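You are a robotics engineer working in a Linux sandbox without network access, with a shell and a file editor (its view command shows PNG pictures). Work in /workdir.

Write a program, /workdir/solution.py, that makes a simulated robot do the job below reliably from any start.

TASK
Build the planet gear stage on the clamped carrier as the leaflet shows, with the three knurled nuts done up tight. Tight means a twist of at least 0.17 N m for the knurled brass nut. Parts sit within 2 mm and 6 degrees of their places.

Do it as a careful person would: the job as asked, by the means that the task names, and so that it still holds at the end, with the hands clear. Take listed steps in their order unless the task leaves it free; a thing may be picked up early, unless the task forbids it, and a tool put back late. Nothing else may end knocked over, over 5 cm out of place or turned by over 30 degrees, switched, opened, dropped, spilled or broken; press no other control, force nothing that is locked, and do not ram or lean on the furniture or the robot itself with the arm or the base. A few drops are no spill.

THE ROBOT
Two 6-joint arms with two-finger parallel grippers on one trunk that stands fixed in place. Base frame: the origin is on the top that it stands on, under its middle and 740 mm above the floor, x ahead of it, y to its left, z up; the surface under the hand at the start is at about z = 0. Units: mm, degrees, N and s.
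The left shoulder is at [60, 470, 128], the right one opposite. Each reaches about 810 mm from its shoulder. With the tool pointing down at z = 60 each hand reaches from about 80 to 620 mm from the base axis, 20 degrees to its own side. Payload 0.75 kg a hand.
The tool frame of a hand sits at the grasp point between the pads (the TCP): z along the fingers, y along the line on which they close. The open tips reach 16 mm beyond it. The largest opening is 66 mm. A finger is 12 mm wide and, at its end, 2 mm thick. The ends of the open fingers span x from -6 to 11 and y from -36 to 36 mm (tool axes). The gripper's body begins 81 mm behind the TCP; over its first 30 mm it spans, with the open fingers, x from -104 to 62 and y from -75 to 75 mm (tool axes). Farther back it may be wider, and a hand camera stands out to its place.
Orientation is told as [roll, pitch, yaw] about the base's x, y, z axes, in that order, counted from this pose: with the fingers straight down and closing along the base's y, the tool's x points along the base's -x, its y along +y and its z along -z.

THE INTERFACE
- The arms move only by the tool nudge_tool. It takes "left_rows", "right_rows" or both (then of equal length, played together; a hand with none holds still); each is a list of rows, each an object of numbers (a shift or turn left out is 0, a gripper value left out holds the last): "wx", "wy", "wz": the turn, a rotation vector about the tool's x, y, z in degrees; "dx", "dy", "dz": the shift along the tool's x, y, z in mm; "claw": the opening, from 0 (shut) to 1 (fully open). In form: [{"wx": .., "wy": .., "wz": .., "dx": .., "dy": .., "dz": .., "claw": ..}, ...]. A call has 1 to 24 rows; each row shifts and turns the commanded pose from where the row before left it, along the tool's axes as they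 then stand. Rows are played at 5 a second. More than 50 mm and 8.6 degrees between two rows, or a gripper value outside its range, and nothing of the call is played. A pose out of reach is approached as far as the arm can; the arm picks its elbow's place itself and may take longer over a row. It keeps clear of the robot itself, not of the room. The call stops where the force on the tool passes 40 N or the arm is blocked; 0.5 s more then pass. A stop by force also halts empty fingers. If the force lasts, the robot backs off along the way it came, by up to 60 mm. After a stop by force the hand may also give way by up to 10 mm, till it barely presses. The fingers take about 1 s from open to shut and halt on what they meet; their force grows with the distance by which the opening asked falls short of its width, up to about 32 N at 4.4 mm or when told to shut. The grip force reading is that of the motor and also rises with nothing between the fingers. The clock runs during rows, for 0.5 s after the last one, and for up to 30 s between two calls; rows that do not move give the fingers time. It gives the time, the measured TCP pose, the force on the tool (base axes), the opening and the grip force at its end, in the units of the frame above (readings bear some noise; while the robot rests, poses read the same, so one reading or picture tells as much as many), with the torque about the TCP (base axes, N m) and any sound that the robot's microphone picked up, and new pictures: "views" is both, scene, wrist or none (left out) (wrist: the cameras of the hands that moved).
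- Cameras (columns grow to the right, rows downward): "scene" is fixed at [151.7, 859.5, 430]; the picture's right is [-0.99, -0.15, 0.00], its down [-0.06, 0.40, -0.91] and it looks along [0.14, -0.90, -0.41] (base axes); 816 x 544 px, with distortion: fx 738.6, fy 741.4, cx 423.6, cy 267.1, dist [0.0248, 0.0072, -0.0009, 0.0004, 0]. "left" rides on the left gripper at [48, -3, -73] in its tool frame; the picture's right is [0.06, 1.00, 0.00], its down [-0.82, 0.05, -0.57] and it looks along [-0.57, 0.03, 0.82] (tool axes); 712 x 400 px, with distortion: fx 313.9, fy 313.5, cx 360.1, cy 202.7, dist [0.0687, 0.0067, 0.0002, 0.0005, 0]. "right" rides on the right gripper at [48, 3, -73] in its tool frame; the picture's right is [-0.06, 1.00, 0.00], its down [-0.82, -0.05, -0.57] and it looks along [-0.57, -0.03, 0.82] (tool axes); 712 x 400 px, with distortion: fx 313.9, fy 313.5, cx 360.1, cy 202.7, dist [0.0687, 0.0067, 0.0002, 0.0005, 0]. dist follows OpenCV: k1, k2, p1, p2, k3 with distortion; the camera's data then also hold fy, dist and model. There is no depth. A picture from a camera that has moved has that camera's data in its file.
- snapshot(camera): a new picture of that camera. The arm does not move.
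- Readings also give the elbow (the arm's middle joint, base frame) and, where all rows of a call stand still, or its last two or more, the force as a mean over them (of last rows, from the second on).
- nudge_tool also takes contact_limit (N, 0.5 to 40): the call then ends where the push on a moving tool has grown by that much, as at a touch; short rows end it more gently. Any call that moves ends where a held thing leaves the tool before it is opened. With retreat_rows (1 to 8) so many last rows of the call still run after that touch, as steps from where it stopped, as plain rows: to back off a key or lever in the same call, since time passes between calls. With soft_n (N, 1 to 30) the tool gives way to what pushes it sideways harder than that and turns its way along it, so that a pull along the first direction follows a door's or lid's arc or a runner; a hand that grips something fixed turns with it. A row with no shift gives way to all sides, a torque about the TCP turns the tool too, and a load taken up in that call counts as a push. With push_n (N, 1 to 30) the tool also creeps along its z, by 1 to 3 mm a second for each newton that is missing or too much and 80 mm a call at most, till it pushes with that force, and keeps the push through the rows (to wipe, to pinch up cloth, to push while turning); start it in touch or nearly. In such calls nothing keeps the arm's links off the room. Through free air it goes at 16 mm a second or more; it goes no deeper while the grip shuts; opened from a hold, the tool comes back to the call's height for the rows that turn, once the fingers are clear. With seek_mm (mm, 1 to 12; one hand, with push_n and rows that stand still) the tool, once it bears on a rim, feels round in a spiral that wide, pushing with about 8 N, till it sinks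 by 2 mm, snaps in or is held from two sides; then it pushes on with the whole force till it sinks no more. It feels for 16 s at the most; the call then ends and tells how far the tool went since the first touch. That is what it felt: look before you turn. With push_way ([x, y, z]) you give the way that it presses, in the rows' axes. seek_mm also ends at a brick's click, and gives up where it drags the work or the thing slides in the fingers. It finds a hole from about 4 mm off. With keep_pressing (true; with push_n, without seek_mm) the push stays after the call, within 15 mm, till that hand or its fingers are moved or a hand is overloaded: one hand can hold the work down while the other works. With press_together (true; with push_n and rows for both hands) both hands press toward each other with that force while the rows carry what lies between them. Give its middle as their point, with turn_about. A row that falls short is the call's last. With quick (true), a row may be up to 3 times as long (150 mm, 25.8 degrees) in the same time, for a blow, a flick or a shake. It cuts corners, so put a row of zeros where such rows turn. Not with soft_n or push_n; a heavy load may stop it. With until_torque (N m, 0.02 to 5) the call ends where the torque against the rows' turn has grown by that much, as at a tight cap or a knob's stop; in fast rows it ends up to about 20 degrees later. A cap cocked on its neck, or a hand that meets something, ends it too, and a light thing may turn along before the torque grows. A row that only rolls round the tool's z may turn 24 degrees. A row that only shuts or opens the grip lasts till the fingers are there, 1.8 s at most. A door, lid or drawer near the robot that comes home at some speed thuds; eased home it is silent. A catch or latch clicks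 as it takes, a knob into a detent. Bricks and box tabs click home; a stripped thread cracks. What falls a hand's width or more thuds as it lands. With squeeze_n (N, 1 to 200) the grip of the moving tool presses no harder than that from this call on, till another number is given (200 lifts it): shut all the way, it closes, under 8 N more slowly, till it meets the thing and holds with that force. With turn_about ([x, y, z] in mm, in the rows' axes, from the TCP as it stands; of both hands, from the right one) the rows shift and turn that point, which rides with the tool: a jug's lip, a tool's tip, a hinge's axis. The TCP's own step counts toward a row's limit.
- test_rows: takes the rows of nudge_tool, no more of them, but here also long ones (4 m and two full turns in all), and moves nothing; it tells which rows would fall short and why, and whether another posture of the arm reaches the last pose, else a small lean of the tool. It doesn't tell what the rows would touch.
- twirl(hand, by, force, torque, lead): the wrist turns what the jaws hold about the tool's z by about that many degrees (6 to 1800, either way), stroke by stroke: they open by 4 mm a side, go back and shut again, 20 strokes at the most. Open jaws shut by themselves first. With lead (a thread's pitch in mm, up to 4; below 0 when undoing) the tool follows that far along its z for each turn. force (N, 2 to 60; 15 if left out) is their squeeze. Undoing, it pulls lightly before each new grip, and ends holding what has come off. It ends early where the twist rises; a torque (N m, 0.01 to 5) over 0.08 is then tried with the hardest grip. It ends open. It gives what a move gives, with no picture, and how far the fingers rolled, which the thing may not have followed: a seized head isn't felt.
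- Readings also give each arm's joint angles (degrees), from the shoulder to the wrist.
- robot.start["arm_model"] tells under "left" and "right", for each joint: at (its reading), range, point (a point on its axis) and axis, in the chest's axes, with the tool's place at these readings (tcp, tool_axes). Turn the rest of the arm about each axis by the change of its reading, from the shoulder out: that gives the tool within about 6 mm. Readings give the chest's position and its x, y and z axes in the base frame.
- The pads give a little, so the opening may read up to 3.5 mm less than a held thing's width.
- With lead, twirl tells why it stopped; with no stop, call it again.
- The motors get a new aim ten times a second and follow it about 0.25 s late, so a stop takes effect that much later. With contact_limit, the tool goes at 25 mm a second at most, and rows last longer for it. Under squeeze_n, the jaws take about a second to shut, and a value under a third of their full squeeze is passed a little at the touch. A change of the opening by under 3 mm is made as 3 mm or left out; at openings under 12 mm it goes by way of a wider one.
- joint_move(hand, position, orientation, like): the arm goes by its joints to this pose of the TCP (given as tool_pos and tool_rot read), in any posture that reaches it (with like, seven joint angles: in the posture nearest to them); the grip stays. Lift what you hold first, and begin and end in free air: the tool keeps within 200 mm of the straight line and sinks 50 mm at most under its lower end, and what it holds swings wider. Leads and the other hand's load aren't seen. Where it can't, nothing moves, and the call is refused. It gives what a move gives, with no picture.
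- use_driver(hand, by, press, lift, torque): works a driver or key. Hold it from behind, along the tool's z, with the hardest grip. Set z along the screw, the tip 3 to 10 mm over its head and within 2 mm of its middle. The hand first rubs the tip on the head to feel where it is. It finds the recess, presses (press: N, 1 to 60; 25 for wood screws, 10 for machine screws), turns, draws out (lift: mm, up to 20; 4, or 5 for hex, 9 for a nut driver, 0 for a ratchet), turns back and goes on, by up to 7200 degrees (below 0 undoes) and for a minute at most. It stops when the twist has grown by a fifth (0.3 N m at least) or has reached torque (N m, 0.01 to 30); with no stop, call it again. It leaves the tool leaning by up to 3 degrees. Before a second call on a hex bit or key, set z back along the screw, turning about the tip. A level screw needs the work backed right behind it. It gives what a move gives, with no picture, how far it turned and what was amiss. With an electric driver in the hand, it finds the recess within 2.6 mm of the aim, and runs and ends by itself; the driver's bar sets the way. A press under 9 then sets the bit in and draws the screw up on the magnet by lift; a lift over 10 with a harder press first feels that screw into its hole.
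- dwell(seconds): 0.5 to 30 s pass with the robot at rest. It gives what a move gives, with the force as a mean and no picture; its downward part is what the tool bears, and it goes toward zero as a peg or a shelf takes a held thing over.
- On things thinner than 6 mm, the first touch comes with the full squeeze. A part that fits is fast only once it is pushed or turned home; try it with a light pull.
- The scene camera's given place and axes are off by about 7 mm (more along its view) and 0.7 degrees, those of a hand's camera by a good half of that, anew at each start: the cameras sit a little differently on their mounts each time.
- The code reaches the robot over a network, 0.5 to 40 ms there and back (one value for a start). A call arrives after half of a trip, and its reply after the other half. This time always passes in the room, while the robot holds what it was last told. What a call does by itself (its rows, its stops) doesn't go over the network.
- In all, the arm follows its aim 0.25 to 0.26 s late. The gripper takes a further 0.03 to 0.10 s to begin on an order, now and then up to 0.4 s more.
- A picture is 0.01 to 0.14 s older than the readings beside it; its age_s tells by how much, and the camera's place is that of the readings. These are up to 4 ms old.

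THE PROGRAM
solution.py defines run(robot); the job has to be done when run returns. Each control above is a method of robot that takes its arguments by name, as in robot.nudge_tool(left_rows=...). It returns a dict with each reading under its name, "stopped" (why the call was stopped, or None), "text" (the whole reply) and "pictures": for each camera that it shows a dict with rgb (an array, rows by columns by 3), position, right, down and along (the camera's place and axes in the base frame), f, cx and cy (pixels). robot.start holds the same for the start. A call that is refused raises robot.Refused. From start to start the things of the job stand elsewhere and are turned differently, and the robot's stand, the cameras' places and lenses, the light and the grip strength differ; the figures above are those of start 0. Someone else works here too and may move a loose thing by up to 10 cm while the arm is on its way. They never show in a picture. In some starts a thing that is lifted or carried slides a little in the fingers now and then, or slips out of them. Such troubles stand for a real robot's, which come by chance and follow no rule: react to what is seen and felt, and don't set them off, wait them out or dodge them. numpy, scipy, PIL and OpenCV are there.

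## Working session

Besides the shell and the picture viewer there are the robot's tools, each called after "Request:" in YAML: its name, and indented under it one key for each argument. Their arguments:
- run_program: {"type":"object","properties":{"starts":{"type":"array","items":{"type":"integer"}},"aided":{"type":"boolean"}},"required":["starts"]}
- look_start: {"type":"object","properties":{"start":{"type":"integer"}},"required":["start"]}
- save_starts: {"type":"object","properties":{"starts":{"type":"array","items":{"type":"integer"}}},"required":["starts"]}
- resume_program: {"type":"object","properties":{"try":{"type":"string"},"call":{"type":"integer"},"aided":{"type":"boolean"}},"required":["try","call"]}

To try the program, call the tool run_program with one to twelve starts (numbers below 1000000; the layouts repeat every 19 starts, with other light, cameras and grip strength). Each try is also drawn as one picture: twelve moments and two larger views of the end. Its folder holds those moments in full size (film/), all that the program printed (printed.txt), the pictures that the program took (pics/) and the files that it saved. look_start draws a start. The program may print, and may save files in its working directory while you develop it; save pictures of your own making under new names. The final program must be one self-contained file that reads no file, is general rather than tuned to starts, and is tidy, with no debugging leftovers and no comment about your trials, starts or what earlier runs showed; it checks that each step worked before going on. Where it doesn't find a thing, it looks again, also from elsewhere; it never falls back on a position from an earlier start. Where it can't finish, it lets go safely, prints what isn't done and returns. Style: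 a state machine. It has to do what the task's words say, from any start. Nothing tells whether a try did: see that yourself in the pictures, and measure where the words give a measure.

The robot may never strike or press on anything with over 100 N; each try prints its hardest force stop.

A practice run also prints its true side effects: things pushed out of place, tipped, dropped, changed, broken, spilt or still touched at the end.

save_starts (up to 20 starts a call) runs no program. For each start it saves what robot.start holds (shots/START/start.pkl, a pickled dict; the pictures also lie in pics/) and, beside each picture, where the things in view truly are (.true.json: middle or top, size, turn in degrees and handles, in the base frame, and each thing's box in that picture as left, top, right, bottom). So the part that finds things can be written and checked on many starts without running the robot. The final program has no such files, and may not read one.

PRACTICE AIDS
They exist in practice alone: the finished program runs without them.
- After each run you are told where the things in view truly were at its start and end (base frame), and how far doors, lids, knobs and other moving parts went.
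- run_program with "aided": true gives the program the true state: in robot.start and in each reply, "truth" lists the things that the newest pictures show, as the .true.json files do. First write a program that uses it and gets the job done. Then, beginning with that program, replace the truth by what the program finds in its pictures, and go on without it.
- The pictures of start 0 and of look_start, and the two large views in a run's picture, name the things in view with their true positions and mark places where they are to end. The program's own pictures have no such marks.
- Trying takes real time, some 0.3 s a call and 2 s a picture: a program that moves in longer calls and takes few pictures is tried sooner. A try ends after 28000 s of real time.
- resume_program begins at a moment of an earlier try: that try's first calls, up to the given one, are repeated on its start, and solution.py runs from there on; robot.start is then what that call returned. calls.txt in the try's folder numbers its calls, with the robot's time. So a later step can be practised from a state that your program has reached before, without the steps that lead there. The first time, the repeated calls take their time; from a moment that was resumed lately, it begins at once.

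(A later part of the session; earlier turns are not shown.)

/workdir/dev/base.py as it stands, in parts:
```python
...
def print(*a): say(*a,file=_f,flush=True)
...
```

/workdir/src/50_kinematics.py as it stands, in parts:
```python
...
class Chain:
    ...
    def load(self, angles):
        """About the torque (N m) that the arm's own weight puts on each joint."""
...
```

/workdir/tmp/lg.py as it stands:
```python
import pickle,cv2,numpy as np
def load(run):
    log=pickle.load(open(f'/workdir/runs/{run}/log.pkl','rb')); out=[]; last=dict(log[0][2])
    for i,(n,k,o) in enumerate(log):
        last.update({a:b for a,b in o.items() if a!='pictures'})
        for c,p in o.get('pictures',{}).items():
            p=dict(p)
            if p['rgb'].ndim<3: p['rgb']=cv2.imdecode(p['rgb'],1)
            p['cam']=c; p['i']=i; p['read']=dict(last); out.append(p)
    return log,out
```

View /workdir/start0/pics/000_scene.png

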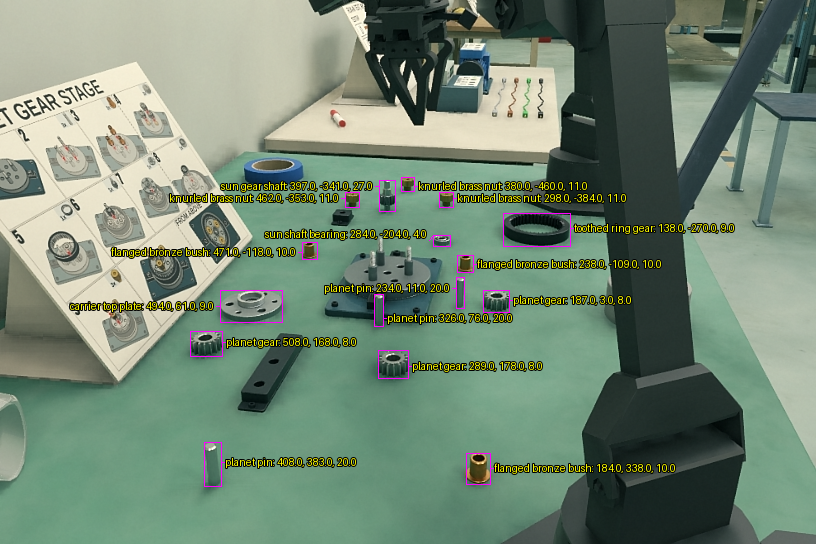

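```bash
cd /workdir; ls runs/006_start0 runs/006_start0/ov | head -60; cat tmp/mont.py tmp/lib.py; python - <<'E'
import json,glob
f=glob.glob('shots/0/pics/*scene*.true.json')+glob.glob('shots/0/*scene*.true.json')
print(f)
d=json.load(open(f[0]))
for t in (d if isinstance(d,list) else d.get('things',d)): print(str(t)[:330])
E
```

```text
runs/006_start0:
calls.txt
film
film.png
log.pkl
out.txt
ov
pics
printed.txt
solution.py

runs/006_start0/ov:
0009_part.jpg
0010_part.jpg
0011_part.jpg
0012_part.jpg
0013_part.jpg
0015_held.jpg
0016_place.jpg
0017_place.jpg
0018_place.jpg
0019_place.jpg
0020_place.jpg
0021_place.jpg
0022_place.jpg
0023_place.jpg
0026_done.jpg
0028_part.jpg
0029_part.jpg
0030_part.jpg
0032_held.jpg
0033_place.jpg
0034_place.jpg
0035_place.jpg
0036_place.jpg
0039_done.jpg
0040_part.jpg
0041_part.jpg
0042_part.jpg
0044_held.jpg
0045_place.jpg
0046_place.jpg
0047_place.jpg
0048_place.jpg
0051_done.jpg
0053_part.jpg
0054_part.jpg
0055_part.jpg
0056_part.jpg
0057_part.jpg
0059_held.jpg
0060_place.jpg
0061_place.jpg
0062_place.jpg
0063_place.jpg
0064_place.jpg
0067_done.jpg
0068_part.jpg
0069_part.jpg
0070_part.jpg
import sys, cv2, numpy as np
def mont(files, out, cols=2, scale=1.0):
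    ims=[cv2.imread(f) if isinstance(f,str) else f for f in files]
    ims=[cv2.resize(i,None,fx=scale,fy=scale,interpolation=cv2.INTER_AREA if scale<1 else cv2.INTER_CUBIC) if scale!=1 else i for i in ims]
    h=max(i.shape[0] for i in ims); w=max(i.shape[1] for i in ims)
    rows=(len(ims)+cols-1)//cols
    M=np.zeros((rows*h,cols*w,3),np.uint8)
    for k,i in enumerate(ims):
        M[k//cols*h:k//cols*h+i.shape[0], k%cols*w:k%cols*w+i.shape[1]]=i
    cv2.imwrite(out,M)
if __name__=='__main__':
    mont(sys.argv[4:], sys.argv[1], int(sys.argv[2]), float(sys.argv[3]))
import glob,sys
for _f in sorted(glob.glob('/workdir/src/[0-9]*.py')): exec(compile(open(_f).read(),_f,'exec'))
from lg import load
from mont import mont
np.set_printoptions(precision=2,suppress=True,linewidth=200)
def overlay(view,items,box=None,zoom=3,gam=.8):
    """items: (shape,frame,cover)"""
    pts=[]
    for it in items:
        p,t,w=view.edges(*it)
        if len(p)==0: pts.append((np.zeros((0,2)),[])); continue
        off,tr,_=view.match(it[1],p,t,w,1.5); pts.append((view.project(apply(it[1],p)),tr/w))
    if box is None:
        a=np.vstack([p for p,_ in pts]); box=np.r_[a.min(0)-8,a.max(0)+8]
    u0,v0,u1,v1=box
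    if zoom>20: zoom=zoom/max(u1-u0,v1-v0)
    M=np.array([[zoom,0,-u0*zoom],[0,zoom,-v0*zoom]],float)
    im=cv2.warpAffine(view.rgb[...,::-1].copy(),M,(int((u1-u0)*zoom),int((v1-v0)*zoom)),flags=cv2.INTER_CUBIC)
    im=(255*(np.clip(im,0,255)/255)**gam).astype(np.uint8)
    for p,tr in pts:
        for (u,v),t in zip(p,tr): cv2.circle(im,(int((u-u0)*zoom*16),int((v-v0)*zoom*16)),14,(0,255,0) if t>.4 else (0,0,255),-1,cv2.LINE_AA,4)
    return im
['shots/0/pics/000_scene.true.json']
{'name': 'planet pin', 'centre': [326.0, 76.0, 20.0], 'size': [10.0, 10.0, 39.0], 'yaw': 144.0, 'tilt': 0, 'foot_top_z': [0.0, 39.0], 'box': [374, 294, 383, 326]}
{'name': 'flanged bronze bush', 'centre': [471.0, -118.0, 10.0], 'size': [22.0, 22.0, 19.0], 'yaw': -74.0, 'tilt': 0, 'foot_top_z': [0.0, 19.0], 'box': [302, 242, 317, 259]}
{'name': 'planet gear', 'centre': [508.0, 168.0, 8.0], 'size': [33.0, 33.0, 16.0], 'yaw': -12.0, 'tilt': 0, 'foot_top_z': [0.0, 16.0], 'box': [190, 331, 222, 356]}
{'name': 'planet pin', 'centre': [408.0, 383.0, 20.0], 'size': [10.0, 10.0, 39.0], 'yaw': 68.0, 'tilt': 0, 'foot_top_z': [0.0, 39.0], 'box': [204, 442, 221, 486]}
{'name': 'flanged bronze bush', 'centre': [238.0, -109.0, 10.0], 'size': [22.0, 22.0, 19.0], 'yaw': 102.0, 'tilt': 0, 'foot_top_z': [0.0, 19.0], 'box': [457, 255, 473, 272]}
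{'name': 'planet gear', 'centre': [187.0, 3.0, 8.0], 'size': [33.0, 33.0, 16.0], 'yaw': 71.0, 'tilt': 0, 'foot_top_z': [0.0, 16.0], 'box': [483, 290, 509, 312]}
{'name': 'planet pin', 'centre': [234.0, 11.0, 20.0], 'size': [10.0, 10.0, 39.0], 'yaw': 42.0, 'tilt': 0, 'foot_top_z': [0.0, 39.0], 'box': [456, 277, 464, 308]}
{'name': 'flanged bronze bush', 'centre': [184.0, 338.0, 10.0], 'size': [22.0, 22.0, 19.0], 'yaw': -130.0, 'tilt': 0, 'foot_top_z': [0.0, 19.0], 'box': [466, 453, 490, 484]}
{'name': 'planet gear', 'centre': [289.0, 178.0, 8.0], 'size': [33.0, 33.0, 16.0], 'yaw': 31.0, 'tilt': 0, 'foot_top_z': [0.0, 16.0], 'box': [378, 350, 408, 378]}
{'name': 'toothed ring gear', 'centre': [138.0, -270.0, 9.0], 'size': [106.0, 106.0, 18.0], 'yaw': -43.0, 'tilt': 0, 'foot_top_z': [0.0, 18.0], 'box': [503, 213, 570, 246]}
{'name': 'sun gear shaft', 'centre': [397.0, -341.0, 27.0], 'size': [27.0, 27.0, 54.0], 'yaw': -100.0, 'tilt': 0, 'foot_top_z': [0.0, 54.0], 'box': [379, 180, 395, 211]}
{'name': 'carrier top plate', 'centre': [494.0, 61.0, 9.0], 'size': [76.0, 76.0, 17.0], 'yaw': -73.0, 'tilt': 0, 'foot_top_z': [0.0, 17.0], 'box': [220, 290, 282, 322]}
{'name': 'sun shaft bearing', 'centre': [284.0, -204.0, 4.0], 'size': [26.0, 26.0, 8.0], 'yaw': 136.0, 'tilt': 0, 'foot_top_z': [0.0, 8.0], 'box': [433, 235, 450, 246]}
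{'name': 'knurled brass nut', 'centre': [380.0, -460.0, 11.0], 'size': [24.0, 24.0, 22.0], 'yaw': 154.0, 'tilt': 0, 'foot_top_z': [0.0, 22.0], 'box': [401, 177, 414, 191]}
{'name': 'knurled brass nut', 'centre': [298.0, -384.0, 11.0], 'size': [24.0, 24.0, 22.0], 'yaw': -7.0, 'tilt': 0, 'foot_top_z': [0.0, 22.0], 'box': [439, 192, 453, 207]}
{'name': 'knurled brass nut', 'centre': [462.0, -353.0, 11.0], 'size': [24.0, 24.0, 22.0], 'yaw': -166.0, 'tilt': 0, 'foot_top_z': [0.0, 22.0], 'box': [345, 192, 359, 207]}
```

```bash
cd /workdir; cat dev/e3.py | head -30; cat tmp/lg.py; cat tmp/gos.py; cat runs/005_start10/out.txt 2>/dev/null | head -5; head -c 1500 runs/005_start10/printed.txt
```

```text
def run(robot):
    r=Rec(robot); t0=time.time(); x0=r.start['left_tool_pos'][0]
    try:
        L=Arm(r,'left'); Rr=Arm(r,'right')
        Rr.jm(*Rr.polar(0,300,200)); L.jm(*L.polar(0,300,200))
        def at(A,c):
            d=np.array(c[:2])-A.sh[:2]; return -A.sg*np.degrees(np.arctan2(d[1],d[0])), np.linalg.norm(d)
        if abs(x0-277.2)<2 or abs(x0-327.2)<2:
            if x0<300: todo=[(L,(408,383),39),(L,(289,178),16),(L,(184,338),19),(Rr,(397,-341),54),(Rr,(298,-384),22),(Rr,(284,-204),8),(Rr,(138,-270),18)]
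            else:
                T={}
                for t in r.start['truth']: T.setdefault(t['name'],[]).append(t['centre'][:2])
                todo=[(Rr,T['carrier top plate'][0],17),(Rr,T['toothed ring gear'][0],18),(Rr,T['sun gear shaft'][0],54)]
            for A,c,h in todo:
                az,rr=at(A,c)
                A.jm(*A.polar(az,rr,150))
                for (dr,z,roll,pitch) in [(0,h+45,0,0),(0,h+25,0,0),(0,h+25,70,0),(0,h+25,-70,0),(35,h+35,0,12),(-30,h+35,0,-25),(-45,max(h*.7,0)+35,0,-42)]:
                    p,R=A.polar(az,rr+dr,z+4,roll,pitch)
                    if A.jm(p,R): r.snapshot(camera=A.h)
                A.jm(*A.polar(az,rr-20,150))
        else:
            A,c=(L,(330,-15)) if x0>320 else (Rr,(335,-75))
            az,rr=at(A,c); A.jm(*A.polar(az,rr-15,150)); A.jm(*A.polar(az,rr-15,112)); q0=A.cq.copy()
            for j,st in enumerate((.1,.3,.3,.2,.2,.2)):
                q=q0.copy()
                for d in [1]*5+[-1]*10+[1]*7+[-2]:
                    q[j]+=d*st; p,R,_=A.k.fk(q); o=A.play(A.rows(p,R),views='wrist'); r.log[-1][1]['cq']=A.cq.copy()
    finally:
        r.save(); print(time.time()-t0)
import pickle,cv2,numpy as np
def load(run):
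    log=pickle.load(open(f'/workdir/runs/{run}/log.pkl','rb')); out=[]; last=dict(log[0][2])
    for i,(n,k,o) in enumerate(log):
        last.update({a:b for a,b in o.items() if a!='pictures'})
        for c,p in o.get('pictures',{}).items():
            p=dict(p)
            if p['rgb'].ndim<3: p['rgb']=cv2.imdecode(p['rgb'],1)
            p['cam']=c; p['i']=i; p['read']=dict(last); out.append(p)
    return log,out
from replay import *
out=[]
for s in (0,13,10,4):
    os.makedirs(f'/tmp/rp/start{s}',exist_ok=True); os.chdir(f'/tmp/rp/start{s}')
    m=module(f'/workdir/runs/006_start{s}/solution.py'); m.trace=lambda *a:None; m.shot=lambda *a:None; m.Rec.save=lambda s:None
    go=m.Arm.go
    def g(self,*a,go=go,**k):
        q0,c0,s0=self.angles.copy(),self.command.copy(),self.slack.copy(); goal=self.joints_for(a[0]); r=go(self,*a,**k)
        out.append(dict(s=s,n=m.Rec.now.n,h=self.hand,q0=q0,c0=c0,s0=s0,goal=goal,q=self.angles.copy(),c=self.command.copy(),load=self.chain.load(self.angles),pace=k.get('pace',40),J=self.chain.rates(self.angles),held=self.opening)); return r
    m.Arm.go=g
    try: m.run(Replay(f'006_start{s}',70))
    except Stop: pass
pickle.dump(out,open('/workdir/tmp/gos.pkl','wb'))
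right jm dq 51.0 [ 360. -470.  200.] err [ 1.   1.1 -6.3] [0.1 1.2 0.2] None dt 1.8 wall 2.4
left jm dq 53.0 [360. 470. 200.] err [ 0.9 -0.1 -5.7] [ 0.2  1.4 -0. ] None dt 1.7 wall 2.0
left jm dq 65.0 [323.  -2. 150.] err [-2.9  0.7 -8.5] [ 0.9  0.5 -0.3] None dt 2.0 wall 2.4
left jm dq 8.0 [323.  -2. 112.] err [-2.   0.7 -7.9] [ 0.9  0.5 -0.1] None dt 0.9 wall 1.6
243.8592336177826
```

```bash
cd /workdir/tmp; cat > st.py <<'E'
from lg import load
import numpy as np
np.set_printoptions(precision=2,suppress=True,linewidth=220)
for run,h in (('005_start10','left'),('005_start13','right')):
    log,_=load(run)
    L=[(k['cq'],np.array(o[h+'_joint angles'])) for n,k,o in log if 'cq' in k]
    print(run,len(L),L[0])
    for j,J in enumerate([0,1,3,4,5,6]):
        seg=L[j*23:(j+1)*23]
        c=np.array([s[0][j] if len(s[0])==6 else s[0][J] for s in seg]); q=np.array([s[1][J] for s in seg])
        if j==0 or True: print(j,'c',c-c[0]); print('  q',q-c[0])
E
python st.py
```

```text
005_start10 138 (array([61.  , 40.54, 50.51, -0.  , 88.98, -0.04]), array([61.1, 41.3,  0. , 50.9, -0.1, 89. ,  0.1]))
0 c [ 0.   0.1  0.2  0.3  0.4  0.3  0.2  0.1  0.  -0.1 -0.2 -0.3 -0.4 -0.5 -0.6 -0.5 -0.4 -0.3 -0.2 -0.1  0.   0.1 -0.1]
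  q [ 0.1  0.1  0.1  0.1  0.1  0.1  0.1  0.1  0.1  0.1  0.  -0.2 -0.3 -0.4 -0.5 -0.5 -0.5 -0.5 -0.5 -0.4 -0.1 -0.1 -0.1]
1 c [ 0.   0.3  0.6  0.9  1.2  0.9  0.6  0.3  0.  -0.3 -0.6 -0.9 -1.2 -1.5 -1.8 -1.5 -1.2 -0.9 -0.6 -0.3 -0.   0.3 -0.3]
  q [0.56 0.96 1.06 1.26 1.66 1.76 1.76 1.76 1.76 1.76 1.76 1.56 1.36 1.16 0.46 0.46 0.46 0.46 0.46 0.46 0.76 0.86 1.06]
2 c [ 0.   0.3  0.6  0.9  1.2  0.9  0.6  0.3  0.  -0.3 -0.6 -0.9 -1.2 -1.5 -1.8 -1.5 -1.2 -0.9 -0.6 -0.3  0.   0.3 -0.3]
  q [-0.11  0.09  0.89  0.99  1.29  1.29  1.39  0.99  0.39  0.39  0.19  0.19 -0.51 -1.31 -1.41 -1.31 -0.91 -0.61 -0.51  0.19  0.69  1.19  0.79]
3 c [ 0.   0.2  0.4  0.6  0.8  0.6  0.4  0.2  0.  -0.2 -0.4 -0.6 -0.8 -1.  -1.2 -1.  -0.8 -0.6 -0.4 -0.2 -0.   0.2 -0.2]
  q [-0.3 -0.3  0.1  0.6  0.6  0.6  0.4  0.4  0.1  0.1 -0.1 -0.4 -0.6 -0.8 -1.  -1.  -1.  -0.9 -0.5 -0.4 -0.4  0.  -0.2]
4 c [ 0.   0.2  0.4  0.6  0.8  0.6  0.4  0.2  0.  -0.2 -0.4 -0.6 -0.8 -1.  -1.2 -1.  -0.8 -0.6 -0.4 -0.2  0.   0.2 -0.2]
  q [-0.28 -0.28  0.32  0.32  0.32  0.42  0.32  0.32  0.32  0.32 -0.18 -0.18 -0.68 -0.68 -1.28 -1.38 -0.88 -0.88 -0.98 -0.88  0.22 -0.18 -0.08]
5 c [ 0.   0.2  0.4  0.6  0.8  0.6  0.4  0.2  0.  -0.2 -0.4 -0.6 -0.8 -1.  -1.2 -1.  -0.8 -0.6 -0.4 -0.2 -0.   0.2 -0.2]
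  q [-0.16 -0.16  0.14  0.14  0.44  0.44  0.44  0.44  0.14  0.14 -0.16 -0.56 -0.56 -0.96 -0.96 -0.96 -0.96 -0.76 -0.76 -0.76 -0.46 -0.16 -0.16]
005_start13 138 (array([55.25, 23.47, 79.57, -0.  , 77.  , -0.05]), array([55.1, 23.9,  0. , 79.4,  0. , 77.4, -0.1]))
0 c [ 0.   0.1  0.2  0.3  0.4  0.3  0.2  0.1  0.  -0.1 -0.2 -0.3 -0.4 -0.5 -0.6 -0.5 -0.4 -0.3 -0.2 -0.1  0.   0.1 -0.1]
  q [-0.15 -0.05 -0.05 -0.05  0.15  0.15  0.15  0.15  0.05  0.05 -0.15 -0.15 -0.15 -0.25 -0.35 -0.35 -0.35 -0.35 -0.35 -0.25 -0.25 -0.25 -0.25]
1 c [ 0.   0.3  0.6  0.9  1.2  0.9  0.6  0.3  0.  -0.3 -0.6 -0.9 -1.2 -1.5 -1.8 -1.5 -1.2 -0.9 -0.6 -0.3 -0.   0.3 -0.3]
  q [0.43 0.43 0.93 1.23 1.43 1.43 1.43 1.43 1.43 1.43 1.33 1.03 0.63 0.43 0.13 0.13 0.03 0.03 0.03 0.13 0.43 0.53 0.63]
2 c [ 0.   0.3  0.6  0.9  1.2  0.9  0.6  0.3  0.  -0.3 -0.6 -0.9 -1.2 -1.5 -1.8 -1.5 -1.2 -0.9 -0.6 -0.3  0.   0.3 -0.3]
  q [ 0.13  0.63  0.93  1.23  1.33  1.33  1.23  1.13  0.73  0.53  0.23  0.13 -0.47 -0.67 -0.97 -0.97 -0.97 -0.67 -0.67 -0.07  0.13  0.33  0.33]
3 c [ 0.   0.2  0.4  0.6  0.8  0.6  0.4  0.2  0.  -0.2 -0.4 -0.6 -0.8 -1.  -1.2 -1.  -0.8 -0.6 -0.4 -0.2 -0.   0.2 -0.2]
  q [ 0.   0.   0.2  0.3  0.5  0.5  0.5  0.4  0.4 -0.1 -0.2 -0.2 -0.2 -0.8 -1.  -1.  -0.9 -0.9 -0.9 -0.3 -0.3 -0.1  0. ]
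4 c [ 0.   0.2  0.4  0.6  0.8  0.6  0.4  0.2  0.  -0.2 -0.4 -0.6 -0.8 -1.  -1.2 -1.  -0.8 -0.6 -0.4 -0.2  0.   0.2 -0.2]
  q [-0.3 -0.3  0.5  0.5  0.5  0.5  0.6  0.5  0.5 -0.2 -0.2 -0.3 -0.3 -1.  -1.  -1.  -1.  -0.8 -0.8 -0.5 -0.4 -0.2 -0. ]
5 c [ 0.   0.2  0.4  0.6  0.8  0.6  0.4  0.2  0.  -0.2 -0.4 -0.6 -0.8 -1.  -1.2 -1.  -0.8 -0.6 -0.4 -0.2 -0.   0.2 -0.2]
  q [-0.05 -0.05  0.45  0.55  0.55  0.55  0.55  0.55  0.15  0.15 -0.05 -0.05 -0.25 -1.15 -1.15 -1.15 -1.15 -0.75 -0.65 -0.45 -0.45  0.05  0.05]
```

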